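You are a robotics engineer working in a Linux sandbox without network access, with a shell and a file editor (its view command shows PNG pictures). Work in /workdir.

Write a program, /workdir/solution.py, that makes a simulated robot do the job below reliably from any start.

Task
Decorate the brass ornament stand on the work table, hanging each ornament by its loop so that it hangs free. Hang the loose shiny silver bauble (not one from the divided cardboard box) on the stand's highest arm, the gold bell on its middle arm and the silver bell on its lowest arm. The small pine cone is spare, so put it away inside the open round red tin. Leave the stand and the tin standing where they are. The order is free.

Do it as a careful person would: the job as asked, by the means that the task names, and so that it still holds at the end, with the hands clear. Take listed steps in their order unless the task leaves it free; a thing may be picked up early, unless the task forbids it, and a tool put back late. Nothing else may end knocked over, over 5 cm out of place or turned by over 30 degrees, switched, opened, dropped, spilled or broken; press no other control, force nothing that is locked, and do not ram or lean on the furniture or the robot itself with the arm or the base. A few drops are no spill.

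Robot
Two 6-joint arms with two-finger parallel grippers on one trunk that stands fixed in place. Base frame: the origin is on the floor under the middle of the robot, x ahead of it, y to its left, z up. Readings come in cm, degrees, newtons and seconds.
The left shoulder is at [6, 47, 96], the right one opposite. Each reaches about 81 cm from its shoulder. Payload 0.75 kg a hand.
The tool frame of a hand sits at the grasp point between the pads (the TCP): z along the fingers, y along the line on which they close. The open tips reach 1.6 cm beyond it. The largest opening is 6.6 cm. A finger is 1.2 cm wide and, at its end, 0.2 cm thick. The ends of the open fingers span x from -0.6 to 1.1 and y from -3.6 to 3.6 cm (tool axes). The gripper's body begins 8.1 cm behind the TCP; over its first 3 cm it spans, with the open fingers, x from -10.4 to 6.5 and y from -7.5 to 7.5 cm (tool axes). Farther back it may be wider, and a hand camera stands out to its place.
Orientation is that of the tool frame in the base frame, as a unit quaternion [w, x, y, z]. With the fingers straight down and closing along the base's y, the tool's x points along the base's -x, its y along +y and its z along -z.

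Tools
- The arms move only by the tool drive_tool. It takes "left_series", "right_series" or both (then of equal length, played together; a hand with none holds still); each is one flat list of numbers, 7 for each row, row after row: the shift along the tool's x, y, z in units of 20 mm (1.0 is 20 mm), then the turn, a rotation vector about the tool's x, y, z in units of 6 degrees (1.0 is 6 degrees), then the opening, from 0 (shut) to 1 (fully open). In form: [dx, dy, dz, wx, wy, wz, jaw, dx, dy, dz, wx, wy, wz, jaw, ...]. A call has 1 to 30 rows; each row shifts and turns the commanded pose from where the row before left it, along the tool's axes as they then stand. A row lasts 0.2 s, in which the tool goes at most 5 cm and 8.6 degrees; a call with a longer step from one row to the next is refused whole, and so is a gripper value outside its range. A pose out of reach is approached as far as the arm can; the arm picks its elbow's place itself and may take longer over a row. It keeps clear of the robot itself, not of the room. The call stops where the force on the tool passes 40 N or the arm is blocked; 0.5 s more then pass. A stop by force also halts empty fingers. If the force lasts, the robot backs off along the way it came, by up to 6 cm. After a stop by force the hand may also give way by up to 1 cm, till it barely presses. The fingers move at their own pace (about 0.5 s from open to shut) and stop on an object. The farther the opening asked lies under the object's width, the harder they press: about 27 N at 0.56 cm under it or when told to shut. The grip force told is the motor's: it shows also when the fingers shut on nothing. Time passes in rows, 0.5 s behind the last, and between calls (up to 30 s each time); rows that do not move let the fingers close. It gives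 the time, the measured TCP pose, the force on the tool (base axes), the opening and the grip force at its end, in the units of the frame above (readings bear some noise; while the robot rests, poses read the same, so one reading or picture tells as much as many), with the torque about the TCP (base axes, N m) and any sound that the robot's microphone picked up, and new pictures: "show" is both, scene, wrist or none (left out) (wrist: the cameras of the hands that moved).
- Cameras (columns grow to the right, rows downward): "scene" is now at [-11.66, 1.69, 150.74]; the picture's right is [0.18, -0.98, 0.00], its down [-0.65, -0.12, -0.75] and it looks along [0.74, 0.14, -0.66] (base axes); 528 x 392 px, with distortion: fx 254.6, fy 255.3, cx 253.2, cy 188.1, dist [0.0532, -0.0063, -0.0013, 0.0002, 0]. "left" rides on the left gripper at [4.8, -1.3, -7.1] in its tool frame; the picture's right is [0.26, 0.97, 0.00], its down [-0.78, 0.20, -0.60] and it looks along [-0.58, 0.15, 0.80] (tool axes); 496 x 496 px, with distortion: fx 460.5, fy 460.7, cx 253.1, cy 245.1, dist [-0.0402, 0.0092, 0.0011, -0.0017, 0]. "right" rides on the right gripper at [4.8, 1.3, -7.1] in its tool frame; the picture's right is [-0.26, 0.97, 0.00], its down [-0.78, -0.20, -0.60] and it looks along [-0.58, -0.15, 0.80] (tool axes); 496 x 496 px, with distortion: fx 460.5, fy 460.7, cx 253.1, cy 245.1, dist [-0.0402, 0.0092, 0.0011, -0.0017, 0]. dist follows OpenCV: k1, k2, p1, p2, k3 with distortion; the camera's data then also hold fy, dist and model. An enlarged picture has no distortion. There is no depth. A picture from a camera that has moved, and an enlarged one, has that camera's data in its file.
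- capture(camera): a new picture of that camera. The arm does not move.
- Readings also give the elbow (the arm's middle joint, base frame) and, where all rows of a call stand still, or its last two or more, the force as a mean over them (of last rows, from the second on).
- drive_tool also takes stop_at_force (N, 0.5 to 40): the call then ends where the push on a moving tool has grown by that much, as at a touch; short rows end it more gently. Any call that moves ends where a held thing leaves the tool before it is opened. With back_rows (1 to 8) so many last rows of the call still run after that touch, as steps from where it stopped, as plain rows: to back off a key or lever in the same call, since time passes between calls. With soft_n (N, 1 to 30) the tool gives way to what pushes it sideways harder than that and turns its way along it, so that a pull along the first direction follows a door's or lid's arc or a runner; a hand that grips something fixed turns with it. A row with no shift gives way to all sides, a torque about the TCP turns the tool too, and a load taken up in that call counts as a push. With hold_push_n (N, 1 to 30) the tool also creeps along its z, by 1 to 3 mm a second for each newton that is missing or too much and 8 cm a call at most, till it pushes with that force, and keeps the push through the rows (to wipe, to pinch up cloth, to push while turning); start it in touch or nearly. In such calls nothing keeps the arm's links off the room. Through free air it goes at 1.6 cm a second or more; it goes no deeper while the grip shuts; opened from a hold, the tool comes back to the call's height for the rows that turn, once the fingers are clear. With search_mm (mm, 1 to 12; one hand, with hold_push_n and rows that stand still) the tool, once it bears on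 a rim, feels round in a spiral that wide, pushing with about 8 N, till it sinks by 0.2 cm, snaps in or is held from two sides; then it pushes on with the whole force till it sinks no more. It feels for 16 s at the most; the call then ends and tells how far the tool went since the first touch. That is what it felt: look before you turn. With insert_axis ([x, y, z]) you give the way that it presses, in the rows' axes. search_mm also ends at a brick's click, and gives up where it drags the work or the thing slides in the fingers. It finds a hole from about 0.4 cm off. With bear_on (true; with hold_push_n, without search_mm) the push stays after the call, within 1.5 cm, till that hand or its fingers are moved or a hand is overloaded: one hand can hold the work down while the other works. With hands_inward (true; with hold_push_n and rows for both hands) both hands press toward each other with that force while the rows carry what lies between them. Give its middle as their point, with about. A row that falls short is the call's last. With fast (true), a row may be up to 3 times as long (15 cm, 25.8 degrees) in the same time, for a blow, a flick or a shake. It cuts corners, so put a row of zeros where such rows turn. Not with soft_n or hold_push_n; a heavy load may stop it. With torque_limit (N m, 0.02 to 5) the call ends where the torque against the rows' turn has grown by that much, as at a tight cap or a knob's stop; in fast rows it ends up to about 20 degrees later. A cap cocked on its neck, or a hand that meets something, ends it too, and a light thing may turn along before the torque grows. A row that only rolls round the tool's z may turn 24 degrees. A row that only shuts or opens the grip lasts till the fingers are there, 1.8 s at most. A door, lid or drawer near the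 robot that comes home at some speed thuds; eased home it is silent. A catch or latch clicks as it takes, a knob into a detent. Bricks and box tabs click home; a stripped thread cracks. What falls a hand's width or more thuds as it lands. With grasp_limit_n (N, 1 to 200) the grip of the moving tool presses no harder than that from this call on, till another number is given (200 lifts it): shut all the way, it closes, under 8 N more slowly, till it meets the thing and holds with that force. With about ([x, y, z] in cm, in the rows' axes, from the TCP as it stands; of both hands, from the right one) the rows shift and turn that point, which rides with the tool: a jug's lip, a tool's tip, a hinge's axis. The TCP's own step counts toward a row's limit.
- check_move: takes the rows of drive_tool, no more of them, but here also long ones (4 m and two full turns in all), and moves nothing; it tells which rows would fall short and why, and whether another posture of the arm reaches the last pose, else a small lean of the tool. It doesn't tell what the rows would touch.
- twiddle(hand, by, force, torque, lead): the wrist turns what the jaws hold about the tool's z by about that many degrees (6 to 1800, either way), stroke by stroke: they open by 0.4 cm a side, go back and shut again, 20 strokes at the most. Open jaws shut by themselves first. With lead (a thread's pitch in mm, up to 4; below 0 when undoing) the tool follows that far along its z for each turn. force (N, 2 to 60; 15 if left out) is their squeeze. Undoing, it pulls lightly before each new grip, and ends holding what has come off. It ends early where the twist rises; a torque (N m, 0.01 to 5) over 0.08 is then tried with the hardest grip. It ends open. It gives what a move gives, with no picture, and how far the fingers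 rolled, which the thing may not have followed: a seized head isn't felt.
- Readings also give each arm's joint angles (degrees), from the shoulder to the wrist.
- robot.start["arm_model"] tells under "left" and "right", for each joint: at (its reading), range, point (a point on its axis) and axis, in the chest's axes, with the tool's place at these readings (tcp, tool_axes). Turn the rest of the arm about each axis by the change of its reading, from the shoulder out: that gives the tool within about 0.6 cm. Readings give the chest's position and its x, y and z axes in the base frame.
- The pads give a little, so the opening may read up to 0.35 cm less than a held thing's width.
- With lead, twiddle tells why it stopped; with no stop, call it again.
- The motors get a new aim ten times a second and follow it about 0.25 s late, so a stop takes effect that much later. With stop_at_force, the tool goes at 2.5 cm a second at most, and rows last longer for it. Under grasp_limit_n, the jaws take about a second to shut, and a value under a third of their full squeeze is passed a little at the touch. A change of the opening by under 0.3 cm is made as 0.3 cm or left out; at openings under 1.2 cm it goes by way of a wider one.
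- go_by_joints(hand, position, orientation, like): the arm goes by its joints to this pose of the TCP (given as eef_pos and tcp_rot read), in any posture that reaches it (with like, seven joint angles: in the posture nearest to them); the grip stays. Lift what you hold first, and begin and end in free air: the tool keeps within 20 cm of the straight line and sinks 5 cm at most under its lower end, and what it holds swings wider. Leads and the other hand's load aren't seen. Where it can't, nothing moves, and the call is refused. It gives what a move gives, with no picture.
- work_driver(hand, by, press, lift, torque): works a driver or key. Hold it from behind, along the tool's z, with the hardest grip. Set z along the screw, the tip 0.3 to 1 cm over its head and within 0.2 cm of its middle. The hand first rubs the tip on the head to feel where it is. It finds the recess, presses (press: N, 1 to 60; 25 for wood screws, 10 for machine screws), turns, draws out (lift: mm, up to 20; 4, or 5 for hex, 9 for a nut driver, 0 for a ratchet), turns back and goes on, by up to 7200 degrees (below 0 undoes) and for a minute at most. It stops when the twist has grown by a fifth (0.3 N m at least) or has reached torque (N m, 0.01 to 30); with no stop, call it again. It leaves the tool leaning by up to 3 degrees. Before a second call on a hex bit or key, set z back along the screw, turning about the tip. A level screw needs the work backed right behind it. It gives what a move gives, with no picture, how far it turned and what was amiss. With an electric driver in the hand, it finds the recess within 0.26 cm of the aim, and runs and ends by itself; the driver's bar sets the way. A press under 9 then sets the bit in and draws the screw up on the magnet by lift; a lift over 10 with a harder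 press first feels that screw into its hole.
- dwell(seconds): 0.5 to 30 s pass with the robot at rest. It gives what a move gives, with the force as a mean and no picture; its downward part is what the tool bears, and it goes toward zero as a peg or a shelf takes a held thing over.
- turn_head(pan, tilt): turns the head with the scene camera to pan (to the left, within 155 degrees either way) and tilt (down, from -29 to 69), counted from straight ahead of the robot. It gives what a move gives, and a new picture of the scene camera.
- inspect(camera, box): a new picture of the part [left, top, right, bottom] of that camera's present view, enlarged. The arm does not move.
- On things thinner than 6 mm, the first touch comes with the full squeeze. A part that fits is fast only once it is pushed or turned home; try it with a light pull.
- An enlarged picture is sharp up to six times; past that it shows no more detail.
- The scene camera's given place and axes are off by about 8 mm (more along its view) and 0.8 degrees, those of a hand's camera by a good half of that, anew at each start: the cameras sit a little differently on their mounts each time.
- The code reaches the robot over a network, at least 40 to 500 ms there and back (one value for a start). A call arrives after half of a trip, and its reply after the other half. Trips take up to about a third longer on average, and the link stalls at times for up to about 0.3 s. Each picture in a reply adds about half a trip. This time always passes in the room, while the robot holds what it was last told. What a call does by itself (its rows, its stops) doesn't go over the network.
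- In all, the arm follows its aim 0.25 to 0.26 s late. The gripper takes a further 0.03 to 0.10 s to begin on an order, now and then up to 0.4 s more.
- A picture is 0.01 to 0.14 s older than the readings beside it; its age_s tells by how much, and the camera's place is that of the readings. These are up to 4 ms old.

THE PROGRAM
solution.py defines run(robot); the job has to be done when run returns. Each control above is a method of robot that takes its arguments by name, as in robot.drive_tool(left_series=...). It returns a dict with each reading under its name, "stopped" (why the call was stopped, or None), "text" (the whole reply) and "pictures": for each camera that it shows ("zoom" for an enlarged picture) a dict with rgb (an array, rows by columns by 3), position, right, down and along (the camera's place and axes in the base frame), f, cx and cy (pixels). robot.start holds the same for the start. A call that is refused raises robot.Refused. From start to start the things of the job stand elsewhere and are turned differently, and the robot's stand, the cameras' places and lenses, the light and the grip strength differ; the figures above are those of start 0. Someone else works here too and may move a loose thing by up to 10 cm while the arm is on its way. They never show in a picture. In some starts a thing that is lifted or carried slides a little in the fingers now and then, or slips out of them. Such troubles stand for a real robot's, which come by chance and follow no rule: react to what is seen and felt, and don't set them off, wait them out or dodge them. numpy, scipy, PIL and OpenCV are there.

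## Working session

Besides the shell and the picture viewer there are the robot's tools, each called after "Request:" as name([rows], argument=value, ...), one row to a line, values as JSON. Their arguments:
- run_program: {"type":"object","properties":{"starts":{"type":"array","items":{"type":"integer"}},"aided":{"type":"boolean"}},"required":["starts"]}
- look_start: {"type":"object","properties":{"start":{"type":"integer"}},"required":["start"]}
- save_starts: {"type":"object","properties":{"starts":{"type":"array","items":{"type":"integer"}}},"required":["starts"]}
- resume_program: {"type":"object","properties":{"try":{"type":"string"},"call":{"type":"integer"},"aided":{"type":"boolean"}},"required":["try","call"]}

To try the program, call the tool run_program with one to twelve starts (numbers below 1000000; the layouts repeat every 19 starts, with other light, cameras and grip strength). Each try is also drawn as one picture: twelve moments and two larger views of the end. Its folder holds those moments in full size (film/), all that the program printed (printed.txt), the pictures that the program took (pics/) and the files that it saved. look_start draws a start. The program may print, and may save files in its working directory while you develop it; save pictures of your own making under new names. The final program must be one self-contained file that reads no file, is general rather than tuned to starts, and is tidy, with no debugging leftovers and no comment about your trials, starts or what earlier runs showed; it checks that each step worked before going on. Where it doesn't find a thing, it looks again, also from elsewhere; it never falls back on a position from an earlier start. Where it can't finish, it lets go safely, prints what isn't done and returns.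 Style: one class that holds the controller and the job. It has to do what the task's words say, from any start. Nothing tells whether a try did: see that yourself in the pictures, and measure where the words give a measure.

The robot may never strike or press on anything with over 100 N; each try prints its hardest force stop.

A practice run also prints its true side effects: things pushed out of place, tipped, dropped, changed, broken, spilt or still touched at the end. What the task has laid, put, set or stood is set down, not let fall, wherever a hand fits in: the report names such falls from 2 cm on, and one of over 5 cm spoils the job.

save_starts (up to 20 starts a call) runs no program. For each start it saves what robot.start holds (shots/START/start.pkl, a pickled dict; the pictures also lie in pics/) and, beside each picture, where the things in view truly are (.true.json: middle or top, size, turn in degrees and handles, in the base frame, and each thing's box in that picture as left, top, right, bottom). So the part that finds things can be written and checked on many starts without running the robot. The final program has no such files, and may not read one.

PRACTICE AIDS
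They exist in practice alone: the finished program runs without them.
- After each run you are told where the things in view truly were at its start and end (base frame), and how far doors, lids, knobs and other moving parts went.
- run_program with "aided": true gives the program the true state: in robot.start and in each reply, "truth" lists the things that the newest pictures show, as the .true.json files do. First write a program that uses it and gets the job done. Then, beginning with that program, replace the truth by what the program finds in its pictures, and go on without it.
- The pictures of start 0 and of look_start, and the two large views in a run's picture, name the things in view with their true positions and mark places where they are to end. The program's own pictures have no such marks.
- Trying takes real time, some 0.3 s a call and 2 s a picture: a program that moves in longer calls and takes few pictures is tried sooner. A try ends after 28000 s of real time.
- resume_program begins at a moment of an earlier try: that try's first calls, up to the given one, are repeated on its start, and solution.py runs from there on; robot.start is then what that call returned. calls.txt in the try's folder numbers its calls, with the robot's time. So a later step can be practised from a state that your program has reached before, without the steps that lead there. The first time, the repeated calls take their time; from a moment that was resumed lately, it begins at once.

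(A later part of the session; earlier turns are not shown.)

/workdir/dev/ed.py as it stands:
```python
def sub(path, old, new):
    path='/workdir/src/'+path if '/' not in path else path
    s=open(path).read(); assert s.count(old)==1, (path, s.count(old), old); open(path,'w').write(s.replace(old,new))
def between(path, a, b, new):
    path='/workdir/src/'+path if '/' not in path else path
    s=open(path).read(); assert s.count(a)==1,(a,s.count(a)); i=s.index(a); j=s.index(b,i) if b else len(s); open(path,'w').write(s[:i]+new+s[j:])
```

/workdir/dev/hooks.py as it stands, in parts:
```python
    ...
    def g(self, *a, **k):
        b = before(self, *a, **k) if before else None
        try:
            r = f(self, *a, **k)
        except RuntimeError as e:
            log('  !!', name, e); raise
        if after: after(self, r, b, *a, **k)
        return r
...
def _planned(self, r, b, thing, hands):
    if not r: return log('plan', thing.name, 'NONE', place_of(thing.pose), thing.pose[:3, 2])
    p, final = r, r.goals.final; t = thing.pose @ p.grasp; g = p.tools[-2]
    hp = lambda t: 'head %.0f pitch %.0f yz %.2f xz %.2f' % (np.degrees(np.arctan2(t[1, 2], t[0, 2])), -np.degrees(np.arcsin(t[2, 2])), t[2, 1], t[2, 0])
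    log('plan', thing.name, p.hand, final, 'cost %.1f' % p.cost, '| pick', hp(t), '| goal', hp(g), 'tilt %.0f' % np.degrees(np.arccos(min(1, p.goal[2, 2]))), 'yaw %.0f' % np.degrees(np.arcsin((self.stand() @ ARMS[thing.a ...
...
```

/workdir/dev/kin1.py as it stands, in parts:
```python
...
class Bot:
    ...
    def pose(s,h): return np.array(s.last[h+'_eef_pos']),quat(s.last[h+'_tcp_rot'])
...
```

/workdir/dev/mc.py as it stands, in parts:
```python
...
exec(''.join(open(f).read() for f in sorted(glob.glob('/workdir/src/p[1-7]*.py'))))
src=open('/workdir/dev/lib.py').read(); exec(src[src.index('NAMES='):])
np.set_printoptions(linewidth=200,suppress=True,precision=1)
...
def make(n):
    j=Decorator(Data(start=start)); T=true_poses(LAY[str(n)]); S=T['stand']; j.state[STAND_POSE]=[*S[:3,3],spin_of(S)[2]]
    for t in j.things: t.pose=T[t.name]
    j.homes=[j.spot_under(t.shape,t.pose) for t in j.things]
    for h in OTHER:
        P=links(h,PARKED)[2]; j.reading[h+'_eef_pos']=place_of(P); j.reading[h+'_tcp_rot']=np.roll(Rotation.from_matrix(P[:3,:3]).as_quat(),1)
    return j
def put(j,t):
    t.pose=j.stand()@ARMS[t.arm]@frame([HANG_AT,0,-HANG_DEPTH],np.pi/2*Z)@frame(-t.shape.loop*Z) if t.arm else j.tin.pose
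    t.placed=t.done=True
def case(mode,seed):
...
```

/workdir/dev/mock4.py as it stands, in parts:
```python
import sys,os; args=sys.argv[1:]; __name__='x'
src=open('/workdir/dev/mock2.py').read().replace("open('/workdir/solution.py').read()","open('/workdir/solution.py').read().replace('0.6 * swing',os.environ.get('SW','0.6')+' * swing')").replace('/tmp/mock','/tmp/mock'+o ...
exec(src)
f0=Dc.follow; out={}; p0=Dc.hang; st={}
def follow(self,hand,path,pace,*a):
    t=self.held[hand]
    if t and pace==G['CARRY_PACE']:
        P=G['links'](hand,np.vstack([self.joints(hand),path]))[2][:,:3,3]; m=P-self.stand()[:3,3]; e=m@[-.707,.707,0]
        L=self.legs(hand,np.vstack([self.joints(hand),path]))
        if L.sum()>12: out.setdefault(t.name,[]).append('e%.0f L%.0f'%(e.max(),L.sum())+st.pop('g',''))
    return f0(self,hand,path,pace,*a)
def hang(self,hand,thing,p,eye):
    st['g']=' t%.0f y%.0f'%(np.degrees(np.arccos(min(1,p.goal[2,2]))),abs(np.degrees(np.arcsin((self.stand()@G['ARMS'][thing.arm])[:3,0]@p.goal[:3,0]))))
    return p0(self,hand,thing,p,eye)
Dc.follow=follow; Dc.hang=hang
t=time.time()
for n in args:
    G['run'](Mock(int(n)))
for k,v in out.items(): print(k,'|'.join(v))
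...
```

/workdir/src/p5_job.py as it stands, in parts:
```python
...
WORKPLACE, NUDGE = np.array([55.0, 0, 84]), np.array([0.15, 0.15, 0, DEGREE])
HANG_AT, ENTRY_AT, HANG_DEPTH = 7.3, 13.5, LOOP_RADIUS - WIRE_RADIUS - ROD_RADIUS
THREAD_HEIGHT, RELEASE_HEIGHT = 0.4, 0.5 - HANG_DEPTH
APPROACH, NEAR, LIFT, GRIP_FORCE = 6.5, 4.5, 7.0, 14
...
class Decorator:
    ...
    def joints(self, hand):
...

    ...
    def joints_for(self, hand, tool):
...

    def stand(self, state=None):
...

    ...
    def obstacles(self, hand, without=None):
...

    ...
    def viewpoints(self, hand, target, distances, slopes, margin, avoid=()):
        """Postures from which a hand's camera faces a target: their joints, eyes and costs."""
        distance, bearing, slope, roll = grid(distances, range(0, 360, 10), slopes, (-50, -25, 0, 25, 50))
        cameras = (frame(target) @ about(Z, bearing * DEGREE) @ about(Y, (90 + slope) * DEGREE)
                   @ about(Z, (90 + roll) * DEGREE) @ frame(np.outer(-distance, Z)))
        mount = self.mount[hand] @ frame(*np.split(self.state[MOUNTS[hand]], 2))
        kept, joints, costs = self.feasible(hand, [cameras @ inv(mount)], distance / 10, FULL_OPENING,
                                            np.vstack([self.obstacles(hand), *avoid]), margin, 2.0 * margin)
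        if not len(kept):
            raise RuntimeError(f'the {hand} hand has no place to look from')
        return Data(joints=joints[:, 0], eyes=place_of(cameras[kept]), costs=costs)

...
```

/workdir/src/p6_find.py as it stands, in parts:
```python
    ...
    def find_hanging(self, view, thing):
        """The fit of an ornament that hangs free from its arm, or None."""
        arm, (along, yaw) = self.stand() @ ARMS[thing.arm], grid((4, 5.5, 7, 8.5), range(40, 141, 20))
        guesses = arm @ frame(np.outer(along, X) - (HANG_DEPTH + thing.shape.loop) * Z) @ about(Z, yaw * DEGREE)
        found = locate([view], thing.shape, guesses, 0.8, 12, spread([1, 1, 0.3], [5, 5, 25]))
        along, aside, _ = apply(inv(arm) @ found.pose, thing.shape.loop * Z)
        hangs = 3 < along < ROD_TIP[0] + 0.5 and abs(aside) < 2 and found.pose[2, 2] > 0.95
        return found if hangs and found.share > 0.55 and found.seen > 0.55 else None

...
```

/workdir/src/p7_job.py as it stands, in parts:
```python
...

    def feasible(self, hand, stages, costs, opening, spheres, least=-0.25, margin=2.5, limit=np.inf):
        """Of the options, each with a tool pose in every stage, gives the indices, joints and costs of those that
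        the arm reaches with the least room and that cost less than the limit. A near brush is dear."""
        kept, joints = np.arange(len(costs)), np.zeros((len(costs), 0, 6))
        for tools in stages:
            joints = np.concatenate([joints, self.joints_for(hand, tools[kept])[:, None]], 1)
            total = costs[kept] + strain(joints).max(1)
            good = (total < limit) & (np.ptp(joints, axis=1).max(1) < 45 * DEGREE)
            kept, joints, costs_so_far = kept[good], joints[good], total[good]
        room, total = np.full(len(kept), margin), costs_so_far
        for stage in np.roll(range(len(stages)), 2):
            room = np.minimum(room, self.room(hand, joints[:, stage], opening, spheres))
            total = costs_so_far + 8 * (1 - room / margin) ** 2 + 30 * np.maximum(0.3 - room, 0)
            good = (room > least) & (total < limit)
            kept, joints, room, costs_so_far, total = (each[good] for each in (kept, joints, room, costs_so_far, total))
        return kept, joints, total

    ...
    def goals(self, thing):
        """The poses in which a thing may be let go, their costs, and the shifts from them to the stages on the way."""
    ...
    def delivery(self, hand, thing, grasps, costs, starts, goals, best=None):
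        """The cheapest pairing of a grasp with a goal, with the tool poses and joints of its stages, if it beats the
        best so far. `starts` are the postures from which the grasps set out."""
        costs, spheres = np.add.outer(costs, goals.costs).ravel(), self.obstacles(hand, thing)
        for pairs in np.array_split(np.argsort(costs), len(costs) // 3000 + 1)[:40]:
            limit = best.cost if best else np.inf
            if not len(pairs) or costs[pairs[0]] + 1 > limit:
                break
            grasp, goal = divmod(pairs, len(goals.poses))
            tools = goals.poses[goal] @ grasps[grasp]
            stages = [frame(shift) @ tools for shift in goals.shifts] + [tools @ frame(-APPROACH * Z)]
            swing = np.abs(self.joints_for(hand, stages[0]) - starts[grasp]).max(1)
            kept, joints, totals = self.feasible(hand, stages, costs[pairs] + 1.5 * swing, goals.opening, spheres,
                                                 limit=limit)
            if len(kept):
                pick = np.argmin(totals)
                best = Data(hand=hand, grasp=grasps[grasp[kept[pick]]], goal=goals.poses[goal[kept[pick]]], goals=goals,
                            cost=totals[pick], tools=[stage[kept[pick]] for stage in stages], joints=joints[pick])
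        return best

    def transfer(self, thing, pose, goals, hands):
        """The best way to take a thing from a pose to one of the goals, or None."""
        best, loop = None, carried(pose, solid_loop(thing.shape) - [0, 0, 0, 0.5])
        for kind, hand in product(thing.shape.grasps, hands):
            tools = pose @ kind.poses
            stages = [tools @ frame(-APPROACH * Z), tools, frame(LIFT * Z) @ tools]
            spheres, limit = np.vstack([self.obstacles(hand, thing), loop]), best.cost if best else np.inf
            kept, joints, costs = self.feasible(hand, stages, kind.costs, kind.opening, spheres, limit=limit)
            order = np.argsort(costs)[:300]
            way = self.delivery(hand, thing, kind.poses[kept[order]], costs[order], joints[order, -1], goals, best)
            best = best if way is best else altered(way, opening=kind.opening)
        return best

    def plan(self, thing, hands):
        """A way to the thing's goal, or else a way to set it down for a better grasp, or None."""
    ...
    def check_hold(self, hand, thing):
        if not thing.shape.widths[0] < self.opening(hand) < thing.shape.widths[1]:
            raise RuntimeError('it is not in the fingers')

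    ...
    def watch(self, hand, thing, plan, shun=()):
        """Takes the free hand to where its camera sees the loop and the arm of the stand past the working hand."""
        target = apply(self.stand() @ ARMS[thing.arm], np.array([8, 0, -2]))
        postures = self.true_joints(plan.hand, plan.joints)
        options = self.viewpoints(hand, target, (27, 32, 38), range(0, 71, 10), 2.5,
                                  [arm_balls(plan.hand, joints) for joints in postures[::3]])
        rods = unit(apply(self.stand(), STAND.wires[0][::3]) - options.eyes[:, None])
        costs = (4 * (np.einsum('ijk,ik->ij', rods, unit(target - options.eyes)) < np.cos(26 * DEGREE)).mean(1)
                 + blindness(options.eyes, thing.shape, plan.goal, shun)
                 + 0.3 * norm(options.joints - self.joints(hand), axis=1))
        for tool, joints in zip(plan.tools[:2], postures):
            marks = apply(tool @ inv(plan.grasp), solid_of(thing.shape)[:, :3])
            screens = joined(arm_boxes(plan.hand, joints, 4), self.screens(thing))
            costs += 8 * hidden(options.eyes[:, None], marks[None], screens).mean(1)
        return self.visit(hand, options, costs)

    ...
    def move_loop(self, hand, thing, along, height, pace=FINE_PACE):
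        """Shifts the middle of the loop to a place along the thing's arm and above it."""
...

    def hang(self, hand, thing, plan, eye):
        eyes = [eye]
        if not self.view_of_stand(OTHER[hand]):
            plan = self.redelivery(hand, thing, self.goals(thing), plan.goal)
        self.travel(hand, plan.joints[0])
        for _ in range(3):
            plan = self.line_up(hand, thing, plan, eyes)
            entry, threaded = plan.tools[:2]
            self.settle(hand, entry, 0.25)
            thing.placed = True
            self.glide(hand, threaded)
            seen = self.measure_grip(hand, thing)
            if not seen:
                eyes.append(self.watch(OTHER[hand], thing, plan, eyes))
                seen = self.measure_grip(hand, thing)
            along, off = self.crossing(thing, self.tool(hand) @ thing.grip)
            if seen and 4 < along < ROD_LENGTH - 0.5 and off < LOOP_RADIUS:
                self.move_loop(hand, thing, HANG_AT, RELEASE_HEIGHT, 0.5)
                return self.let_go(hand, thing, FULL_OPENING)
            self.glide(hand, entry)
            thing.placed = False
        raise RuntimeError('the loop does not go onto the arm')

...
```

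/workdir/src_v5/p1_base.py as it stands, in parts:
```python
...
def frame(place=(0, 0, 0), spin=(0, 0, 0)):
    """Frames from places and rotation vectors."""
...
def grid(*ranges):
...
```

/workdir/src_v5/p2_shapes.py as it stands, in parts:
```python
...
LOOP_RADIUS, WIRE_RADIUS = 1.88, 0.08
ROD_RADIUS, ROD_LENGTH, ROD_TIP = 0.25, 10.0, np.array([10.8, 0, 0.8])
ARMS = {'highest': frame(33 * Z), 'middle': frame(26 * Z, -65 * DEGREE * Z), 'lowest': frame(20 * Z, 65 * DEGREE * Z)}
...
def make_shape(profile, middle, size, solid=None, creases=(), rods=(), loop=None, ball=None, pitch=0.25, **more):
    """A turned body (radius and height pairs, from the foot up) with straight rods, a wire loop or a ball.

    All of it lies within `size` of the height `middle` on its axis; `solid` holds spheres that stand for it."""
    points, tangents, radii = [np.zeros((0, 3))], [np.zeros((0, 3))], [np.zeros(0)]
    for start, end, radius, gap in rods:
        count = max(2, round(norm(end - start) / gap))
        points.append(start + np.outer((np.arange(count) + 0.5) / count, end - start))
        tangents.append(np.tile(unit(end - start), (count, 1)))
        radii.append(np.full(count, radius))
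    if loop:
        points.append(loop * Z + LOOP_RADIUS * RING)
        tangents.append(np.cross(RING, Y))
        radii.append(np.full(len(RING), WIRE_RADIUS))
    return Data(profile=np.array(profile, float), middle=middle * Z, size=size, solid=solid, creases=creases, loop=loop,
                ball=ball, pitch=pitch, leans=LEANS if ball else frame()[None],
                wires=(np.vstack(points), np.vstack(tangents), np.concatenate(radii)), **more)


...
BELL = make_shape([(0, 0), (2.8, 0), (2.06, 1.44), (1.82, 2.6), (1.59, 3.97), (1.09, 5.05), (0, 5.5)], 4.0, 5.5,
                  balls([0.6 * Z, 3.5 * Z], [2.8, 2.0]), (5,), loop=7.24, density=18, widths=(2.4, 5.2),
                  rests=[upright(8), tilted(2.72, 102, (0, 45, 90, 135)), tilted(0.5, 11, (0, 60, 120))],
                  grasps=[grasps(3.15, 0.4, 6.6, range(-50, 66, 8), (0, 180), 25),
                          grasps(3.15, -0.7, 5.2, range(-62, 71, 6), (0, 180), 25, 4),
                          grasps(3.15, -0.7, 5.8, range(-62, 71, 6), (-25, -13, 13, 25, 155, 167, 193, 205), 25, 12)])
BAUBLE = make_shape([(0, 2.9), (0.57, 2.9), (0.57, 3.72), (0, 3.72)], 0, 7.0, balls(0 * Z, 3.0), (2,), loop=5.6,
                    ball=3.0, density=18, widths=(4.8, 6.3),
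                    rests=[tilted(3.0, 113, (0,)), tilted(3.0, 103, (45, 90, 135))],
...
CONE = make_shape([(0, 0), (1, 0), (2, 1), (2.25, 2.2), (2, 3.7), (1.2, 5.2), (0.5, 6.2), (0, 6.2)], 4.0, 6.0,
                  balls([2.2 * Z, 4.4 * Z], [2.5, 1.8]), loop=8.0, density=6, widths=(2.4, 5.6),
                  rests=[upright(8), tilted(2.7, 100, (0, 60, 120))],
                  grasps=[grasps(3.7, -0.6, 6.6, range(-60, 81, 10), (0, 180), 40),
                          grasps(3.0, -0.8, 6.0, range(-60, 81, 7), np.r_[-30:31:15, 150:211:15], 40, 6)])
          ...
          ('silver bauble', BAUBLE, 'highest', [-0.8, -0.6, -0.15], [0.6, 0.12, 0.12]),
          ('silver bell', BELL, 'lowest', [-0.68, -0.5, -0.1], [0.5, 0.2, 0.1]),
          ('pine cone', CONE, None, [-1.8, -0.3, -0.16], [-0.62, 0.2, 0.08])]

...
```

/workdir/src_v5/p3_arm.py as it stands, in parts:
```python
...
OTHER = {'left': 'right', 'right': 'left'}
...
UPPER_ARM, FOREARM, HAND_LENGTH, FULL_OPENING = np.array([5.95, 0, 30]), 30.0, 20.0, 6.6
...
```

```bash
cd /workdir; for s in 119 126 128 134; do echo == $s; grep -E "NUDGE|grip True" runs/017_start$s/log.txt | sed -E 's/change \[[^]]*\]//; s/ +/ /g; s/NUDGE gold bell//; s/\[ /[/g' | cut -c1-190; done
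```

```text
== 119
 152.1 c42 grip True loop in arm [13.58 0.02 0.35]
 160.8 c46 grip True loop in arm [13.45 -0.01 -0.15]
 169.4 c48  glide [0. 0. 0.] true loop [7.99 -0.03 0.23] axis [0.07 -0.02 1. ] est [7.85 -0.08 0.13] room -0.45
 169.4 c49 grip True loop in arm [8.5 -0.39 0.15]
 174.0 c50  move_loop/glide [0. 0. 0.] true loop [7.01 -0.59 -0.67] axis [0.07 -0.02 1. ] est [7.62 -0.15 -0.71] room -0.45
 177.1 c51  let_go/set_jaw [0. 0. 0.] true loop [7.01 -0.05 -1.36] axis [0. 0. 1.] est [7.09 0.04 -0.84] room -0.02
 181.8 c52  let_go/glide [0. 0. 0.] true loop [7.01 -0.05 -1.36] axis [0. 0. 1.] est [11.59 3.49 3.16] room 1.38
== 126
 133.4 c42 grip True loop in arm [12.99 -0.31 0.73]
 140.5 c44  glide [0. 0. 0.] true loop [7.57 -0.09 0.04] axis [0.02 -0.01 1. ] est [7.33 -0.04 0.1 ] room -0.04
 140.5 c45 grip True loop in arm [8.4 -0.52 -0.12]
 143.7 c46  move_loop/glide [0. 0. 0.] true loop [6.99 -0.02 -0.56] axis [0.02 -0.01 1. ] est [7.8 -0.2 -0.7] room -0.45
 146.0 c47  let_go/set_jaw [0. 0. 0.] true loop [6.91 0.09 -1.36] axis [0. 0. 1.] est [7.32 -0.02 -0.7 ] room 0.37
 149.8 c48  let_go/glide [0. 0. 0.] true loop [6.91 0.09 -1.36] axis [0. 0. 1.] est [11.81 2.73 3.37] room 1.12
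== 128
 151.2 c44 grip True loop in arm [13.94 0.15 -0.01]
 159.0 c46  glide [0. 0. 0.] true loop [7.58 0.07 0.36] axis [0.19 0.16 0.97] est [7.56 0.02 0.37] room -0.45
 159.0 c48 grip True loop in arm [7.55 0.06 0.37]
 163.1 c49  move_loop/glide [0. 0. 0.] true loop [7.11 -0.1 -0.94] axis [0.19 0.16 0.97] est [7.14 -0.03 -1. ] room -0.45
 165.9 c50  let_go/set_jaw [0. 0. 0.] true loop [7.5 0.13 -1.36] axis [0.02 0.01 1. ] est [7.14 -0.05 -1.01] room 0.98
 169.8 c51  let_go/glide [0. 0. 0.] true loop [7.4 -0.02 -1.36] axis [0. 0. 1.] est [11.5 3.68 1.63] room 1.59
== 134
 138.8 c42 grip True loop in arm [13.55 0.3 0.52]
 143.5 c45 grip True loop in arm [13.24 -0.09 0.49]
 148.5 c46  glide [0. 0. 0.] true loop [7.26 -0.5 0.26] axis [0.28 -0.22 0.93] est [7.45 -0.01 0.33] room -0.44
 148.5 c47 grip True loop in arm [7.57 0.12 0.09]
 151.4 c48  move_loop/glide [0. 0. 0.] true loop [7.08 -0.56 -0.84] axis [0.29 -0.22 0.93] est [7.39 0.01 -0.99] room 0.13
 153.6 c49  let_go/set_jaw [0. 0. 0.] true loop [7.18 0.01 -1.36] axis [0. 0. 1.] est [7.35 0.01 -1.16] room 0.39
 157.3 c50  let_go/glide [0. 0. 0.] true loop [7.18 0.07 -1.36] axis [0.01 -0.01 1. ] est [10.74 4.65 1.84] room 2.37
```

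```bash
cd /workdir; python3 - <<'E'
import sys; sys.path.insert(0,'/workdir/dev')
from ed import *
sub('p7_job.py','''    def feasible(self, hand, stages, costs, opening, spheres, least=-0.25, margin=2.5, limit=np.inf):
        """Of the options, each with a tool pose in every stage, gives the indices, joints and costs of those that
        the arm reaches with the least room and that cost less than the limit. A near brush is dear."""''',
'''    def feasible(self, hand, stages, costs, openings, spheres, least=-0.25, margin=2.5, limit=np.inf):
        """Of the options, each with a tool pose and an opening in every stage, gives the indices, joints and costs of
        those that the arm reaches with the least room and that cost less than the limit. A near brush is dear."""''')
sub('p7_job.py','self.room(hand, joints[:, stage], opening, spheres))','self.room(hand, joints[:, stage], openings[stage], spheres))')
sub('p7_job.py','''        costs, spheres = np.add.outer(costs, goals.costs).ravel(), self.obstacles(hand, thing)
''','''        costs, spheres = np.add.outer(costs, goals.costs).ravel(), self.obstacles(hand, thing)
        openings = [thing.shape.widths[1]] * len(goals.shifts) + [goals.opening] * 2
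''')
sub('p7_job.py','for shift in goals.shifts] + [tools @ frame(-APPROACH * Z)]','for shift in goals.shifts] + [tools, tools @ frame(-APPROACH * Z)]')
sub('p7_job.py','''costs[pairs] + 1.5 * swing, goals.opening, spheres,
                                                 limit=limit)''','''costs[pairs] + 1.5 * swing, openings, spheres, limit=limit)''')
sub('p7_job.py','kind.costs, kind.opening, spheres, limit=limit','kind.costs, [kind.opening] * 3, spheres, limit=limit')
sub('p5_job.py','distance / 10, FULL_OPENING,','distance / 10, [FULL_OPENING],')
sub('p7_job.py','postures[::3]','postures[::4]')
sub('p7_job.py','< thing.shape.widths[1]:','< thing.shape.widths[2]:')
sub('p2_shapes.py','widths=(2.4, 5.2)','widths=(2.4, 3.4, 5.2)')
sub('p2_shapes.py','widths=(4.8, 6.3)','widths=(4.8, 5.7, 6.3)')
sub('p2_shapes.py','widths=(2.4, 5.6)','widths=(2.4, 4.3, 5.6)')
sub('p2_shapes.py','''holds spheres that stand for it."""''','''holds spheres that stand for it. A loose
    thing also has its ways to rest, its grasps and the least, usual and most width that the fingers hold it by."""''')
E
grep -h "jaw left 0 ->\|jaw right 0 ->" runs/016*/log.txt | awk '{print $7}' | sort -n | tr '\n' ' '; awk 'length>120' src/*.py
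cat > /tmp/e2.py <<'E'
import sys,os; __name__='x'
exec(open('/workdir/dev/mc.py').read())
HANG_AT=float(sys.argv[1]); res={}
for seed in list(range(19))+list(range(19,57,1)):
    j,t,n=case('plain',seed); p=j.plan(t,OTHER); g=p.tools[2]
    room=min(j.room(p.hand,q,t.shape.widths[1],j.obstacles(p.hand,t)) for q in p.joints[:3]); ro=j.room(p.hand,p.joints[3],6.6,j.obstacles(p.hand,t))
    res.setdefault(t.name,[]).append('%s%.0f%s r%.1f/%.1f t%.0f y%.0f p%.0f'%(p.hand[0],p.cost,'' if p.goals.final else '!',room,ro,np.degrees(np.arccos(min(1,p.goal[2,2]))),abs(np.degrees(np.arcsin((j.stand()@ARMS[t.arm])[:3,0]@p.goal[:3,0]))),-np.degrees(np.arcsin(g[2,2]))))
for k,v in res.items(): print(k,'|'.join(v[:19 if 'bell' in k else 6]))
E
export OMP_NUM_THREADS=1; (timeout 300 python3 /tmp/e2.py 7.3 > /tmp/a.txt 2>&1 &) ; timeout 300 python3 /tmp/e2.py 8.0 > /tmp/b.txt 2>&1; sleep 5; echo; cat /tmp/a.txt; echo; cat /tmp/b.txt
```

```text
0.0 0.0 0.0 0.08 0.09 3.31 3.33 3.34 3.39 3.42 3.43 3.45 3.46 3.49 3.5 3.5 3.5 3.51 3.51 3.51 3.53 3.56 3.57 3.59 3.6 3.64 3.68 3.7 3.7 3.71 3.74 3.74 4.19 4.25 4.25 4.26 4.29 4.32 4.33 4.35 4.35 4.37 4.38 4.39 4.41 4.41 4.44 5.07 5.51 5.51 5.54 5.54 5.57 5.82 5.82 5.83 5.84 5.85 5.85 5.87             kept, joints, totals = self.feasible(hand, stages, costs[pairs] + 1.5 * swing, openings, spheres, limit=limit)


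gold bell l8 r0.8/1.4 t10 y20 p29|l13 r0.4/1.7 t10 y20 p30|l12 r0.4/1.7 t10 y10 p30|l8 r0.7/1.5 t10 y29 p29|l13 r0.6/1.7 t20 y19 p25|l8 r0.7/1.5 t10 y29 p29|l7 r0.6/1.5 t0 y30 p38|l12 r0.4/1.7 t10 y10 p30|l14 r0.6/1.3 t0 y20 p30|l8 r0.7/1.5 t10 y29 p29|l12 r0.3/0.4 t10 y0 p28|l14 r0.3/1.7 t20 y28 p21|l10 r0.5/1.6 t14 y29 p25|l7 r0.6/1.5 t0 y30 p38|l14 r0.3/1.7 t20 y28 p21|l11 r0.4/1.7 t20 y19 p21|l8 r0.7/1.5 t10 y29 p29|l12 r0.3/1.6 t10 y0 p29|l12 r0.4/1.7 t10 y10 p30
silver bauble l11 r1.7/1.7 t14 y0 p-36|l14 r2.1/2.1 t14 y10 p-31|l14 r2.1/2.1 t14 y10 p-31|l11 r1.7/1.7 t14 y0 p-36|l13 r2.0/2.7 t10 y0 p-37|l11 r1.7/1.7 t14 y0 p-36
silver bell l13 r0.5/1.8 t10 y10 p22|l6 r1.2/1.3 t0 y30 p38|l11 r0.6/1.1 t0 y30 p46|r3 r1.3/1.3 t0 y0 p38|l14 r1.3/1.3 t10 y39 p28|r6 r1.3/1.3 t0 y10 p38|r8 r1.1/1.4 t0 y40 p38|l8 r1.0/1.4 t0 y10 p38|l8 r1.2/1.3 t0 y30 p38|r9 r1.5/2.3 t0 y20 p40|r4 r1.3/1.3 t0 y10 p38|l8 r1.1/1.4 t0 y40 p38|r7 r1.2/1.2 t10 y20 p56|r6 r1.2/1.3 t0 y30 p38|r3 r1.3/1.3 t10 y10 p28|l13 r0.5/1.8 t10 y10 p22|r10 r0.5/1.5 t0 y40 p38|l9 r0.5/1.1 t0 y40 p46|r3 r1.3/1.3 t10 y10 p28
```

```bash
sleep 15; cat /tmp/a.txt; cd /workdir; python3 - <<'E'
import sys; sys.path.insert(0,'/workdir/dev')
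from ed import *
sub('p7_job.py','''            swing = np.abs(self.joints_for(hand, stages[0]) - starts[grasp]).max(1)
            kept, joints, totals = self.feasible(hand, stages, costs[pairs] + 1.5 * swing, openings, spheres, limit=limit)''',
'''            swing = 1.5 * np.abs(self.joints_for(hand, stages[0]) - starts[grasp]).max(1)
            kept, joints, totals = self.feasible(hand, stages, costs[pairs] + swing, openings, spheres, limit=limit)''')
E
awk 'length>120' src/*.py
```

```text
gold bell l9 r0.5/0.9 t10 y20 p29|l13 r0.4/1.2 t10 y20 p30|l13 r0.4/1.2 t10 y20 p30|l9 r0.4/0.9 t10 y29 p29|l13 r0.4/1.2 t10 y20 p30|l9 r0.4/0.9 t10 y29 p29|l9 r0.4/0.9 t10 y29 p29|l13 r0.4/1.2 t10 y20 p30|l15 r0.5/0.7 t0 y20 p30|l9 r0.4/0.9 t10 y29 p29|l13 r0.4/1.2 t10 y20 p30|l15 r0.5/0.7 t0 y20 p30|l12 r0.4/0.9 t10 y29 p29|l9 r0.4/0.9 t10 y29 p29|l18 r0.5/1.6 t10 y10 p23|l13 r0.4/1.0 t22 y28 p16|l9 r0.4/0.9 t10 y29 p29|l13 r0.7/0.9 t22 y9 p18|l13 r0.4/1.2 t10 y20 p30
silver bauble l12 r1.7/2.3 t10 y10 p-41|l14 r1.8/1.8 t14 y10 p-31|l14 r1.8/1.8 t14 y10 p-31|l12 r1.7/2.3 t10 y10 p-41|l13 r2.1/2.1 t10 y10 p-29|l12 r1.7/2.3 t10 y10 p-41
silver bell l14 r0.8/1.1 t22 y9 p10|r8 r1.2/1.2 t10 y20 p20|l11 r0.9/1.2 t0 y40 p30|r5 r1.0/1.0 t10 y0 p48|l15 r0.8/0.8 t10 y40 p36|r8 r1.0/1.0 t10 y10 p48|r9 r0.8/0.8 t0 y40 p38|l9 r0.8/0.8 t0 y10 p38|r8 r1.6/2.0 t0 y30 p34|r9 r1.5/1.8 t0 y20 p40|r6 r0.8/0.8 t0 y10 p38|l9 r1.0/1.2 t0 y30 p30|r8 r1.0/1.0 t10 y20 p48|r7 r0.8/0.8 t0 y30 p38|r6 r0.7/0.7 t0 y20 p38|r15 r0.9/2.1 t0 y40 p34|r11 r1.0/1.2 t0 y30 p58|l10 r0.8/0.8 t0 y40 p38|r6 r0.7/0.7 t0 y20 p38
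```

```bash
cd /workdir; python3 - <<'E'
import sys; sys.path.insert(0,'/workdir/dev')
from ed import *
sub('p5_job.py','HANG_DEPTH = 7.3, 13.5','HANG_DEPTH = 7.8, 13.5')
sub('p7_job.py','''            if seen and 4 < along < ROD_LENGTH - 0.5 and off < LOOP_RADIUS:
                self.move_loop(hand, thing, HANG_AT, RELEASE_HEIGHT, 0.5)''','''            if seen and 4 < along < ROD_LENGTH and off < LOOP_RADIUS:
                self.move_loop(hand, thing, np.clip(along, HANG_AT, HANG_AT + 0.6), RELEASE_HEIGHT, 0.5)''')
sub('p6_find.py','grid((4, 5.5, 7, 8.5), range(40, 141, 20))','grid((5, 6.5, 8, 9.5), range(40, 141, 20))')
E
sed -i 's/g = p.tools\[-2\]/g = p.tools[-2]/' dev/hooks.py; dev/build.sh hooks; export OMP_NUM_THREADS=1; (timeout 400 python3 dev/mc.py last 0 76 > /tmp/a.txt 2>&1 &); timeout 500 python3 dev/mock4.py $(seq 0 18); cat /tmp/a.txt
```

```text
1675 solution.py
silver bauble e18 L142 t14 y0|e18 L144 t14 y10|e18 L144 t14 y10|e18 L142 t14 y0|e18 L152 t14 y0|e18 L142 t14 y0|e18 L136 t0 y0|e18 L144 t14 y10|e18 L144 t14 y10|e18 L142 t14 y0|e18 L144 t14 y10|e18 L144 t14 y10|e18 L152 t14 y0|e18 L136 t0 y0|e18 L144 t14 y10|e18 L152 t14 y0|e18 L142 t14 y0|e18 L144 t14 y10|e18 L144 t14 y10
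pine cone e4 L43 t10 y20|e-1 L22 t0 y30|e1 L18 t0 y40|e2 L31|e1 L13|e4 L27|e4 L25 t0 y40|e3 L27|e0 L20 t0 y30|e3 L32|e-5 L20|e2 L20 t0 y40|e3 L25|e1 L23 t0 y30|e-3 L15 t10 y10|e4 L20 t10 y10|e2 L31 t0 y40|e4 L19 t0 y40|e-1 L19 t10 y10
gold bell e6 L14 t20 y19|e7 L14 t20 y9|e6 L16 t20 y9|e7 L20 t0 y30|e7 L14 t20 y9|e18 L52 t0 y20|e7 L18 t20 y9|e20 L67 t0 y20|e7 L20 t0 y30|e7 L34 t30 y26|e8 L16 t20 y0|e7 L14 t20 y9
silver bell e9 L36 t0 y0|e23 L92 t10 y40|e7 L30 t0 y10|e13 L99 t0 y10|e13 L35 t0 y20|e14 L57 t0 y10|e14 L51 t10 y20
253
gold bell l8|l22|l18|l9|l15|l9|l7|l18|l18|l9|l21|l17|l12|l7|l17|l12|l9|l18|l18
silver bauble l12|l14|l14|l12|l13|l12|l11|l14|l14|l12|l14|l14|l13|l11|l14|l13|l12|l14|l14
silver bell r4|r4|r4|r4|r7|r4|r4|r7|r4|r5|r4|r4|r6|r4|r4|r4|r4|r4|r4
pine cone r6|r11|r5|r5|r5|r5|r5|r6|r7|r6|r5|r5|r5|r5|r5|r5|r5|r5|r5
cpu 81
```

```bash
cd /workdir; cat > /tmp/e3.py <<'E'
import sys,os; __name__='x'
exec(open('/workdir/dev/mc.py').read())
order=[int(c) for c in sys.argv[1]]; res={}
for n in range(19):
    j=make(n)
    for k in order:
        t=j.ornaments[k]
        if k!=1:
            p=j.plan(t,OTHER); q0=j.joints_for(p.hand,t.pose@p.grasp)
            res.setdefault(t.name,[]).append('%s%.0f%s s%.0f'%(p.hand[0],p.cost,'' if p.goals.final else '!',np.degrees(np.abs(q0-p.joints[0]).max())))
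        put(j,t)
for k,v in res.items(): print(k,'|'.join(v))
E
export OMP_NUM_THREADS=1; (timeout 300 python3 /tmp/e3.py 0132 > /tmp/a.txt 2>&1;  timeout 300 python3 /tmp/e3.py 3201 >> /tmp/a.txt 2>&1) & timeout 300 python3 /tmp/e3.py 0123; wait; cat /tmp/a.txt
```

```text
gold bell l8 s25|l13 s35|l12 s47|l8 s21|l13 s28|l8 s21|l8 s29|l12 s47|l14 s98|l8 s21|l12 s41|l14 s99|l10 s13|l8 s29|l16 s53|l11 s17|l8 s21|l12 s41|l12 s47
silver bell l14 s23|l6 s18|l11 s23|r4 s35|l14 s197|r7 s42|r9 s25|l9 s193|l8 s18|r9 s48|r4 s42|l9 s22|r7 s77|r6 s29|r4 s18|l14 s17|r11 s24|l9 s22|r4 s18
pine cone r6 s44|r11 s56|r5 s19|r5 s30|r5 s18|r5 s22|r5 s18|r6 s41|r7 s36|r6 s40|r5 s21|r5 s20|r5 s31|r5 s33|r5 s13|r5 s22|r5 s24|r5 s27|r5 s27
gold bell l8 s25|l13 s35|l12 s47|l8 s21|l13 s28|l8 s21|l8 s29|l12 s47|l14 s98|l8 s21|l12 s41|l14 s99|l10 s13|l8 s29|l16 s53|l11 s17|l8 s21|l12 s41|l12 s47
pine cone r6 s44|r11 s69|r5 s19|r5 s31|r5 s17|r5 s19|r5 s18|r6 s41|r7 s36|r6 s39|r5 s21|r5 s20|r5 s31|r5 s33|r5 s13|r5 s22|r5 s24|r5 s27|r5 s27
silver bell r4 s49|r4 s18|r4 s17|r4 s28|r7 s147|r4 s27|r4 s51|r7 s175|r4 s18|r5 s66|r4 s42|r4 s18|r6 s49|r4 s51|r4 s18|r4 s44|r4 s49|r4 s18|r4 s18
pine cone r6 s44|r11 s69|r5 s19|r5 s31|r5 s17|r5 s19|r5 s18|r6 s41|r7 s36|r6 s39|r5 s21|r5 s20|r5 s31|r5 s33|r5 s13|r5 s22|r5 s24|r5 s27|r5 s27
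silver bell r4 s49|r4 s18|r4 s17|r4 s28|r7 s147|r4 s27|r4 s51|r7 s175|r4 s18|r5 s66|r4 s42|r4 s18|r6 s49|r4 s51|r4 s18|r4 s44|r4 s49|r4 s18|r4 s18
gold bell l8 s25|l13 s35|l12 s47|l8 s21|l13 s28|l8 s21|l8 s29|l12 s47|l14 s98|l8 s21|l12 s41|l14 s99|l10 s13|l8 s29|l16 s53|l11 s17|l8 s21|l12 s41|l12 s47
```

```bash
cd /workdir; python3 - <<'E'
import sys; sys.path.insert(0,'/workdir/dev')
from ed import *
sub('p2_shapes.py','''          ('silver bell', BELL, 'lowest', [-0.68, -0.5, -0.1], [0.5, 0.2, 0.1]),
          ('pine cone', CONE, None, [-1.8, -0.3, -0.16], [-0.62, 0.2, 0.08])]''','''          ('pine cone', CONE, None, [-1.8, -0.3, -0.16], [-0.62, 0.2, 0.08]),
          ('silver bell', BELL, 'lowest', [-0.68, -0.5, -0.1], [0.5, 0.2, 0.1])]''')
E
dev/build.sh hooks; OMP_NUM_THREADS=1 timeout 200 python3 dev/mock2.py 4 7 8 2>&1 | tail -5
```

```text
1675 solution.py
mock 4 calls 117 pics 33 sim s 306 cpu 15.3 []
mock 7 calls 118 pics 33 sim s 311 cpu 12.1 []
mock 8 calls 112 pics 33 sim s 296 cpu 11.1 []
```

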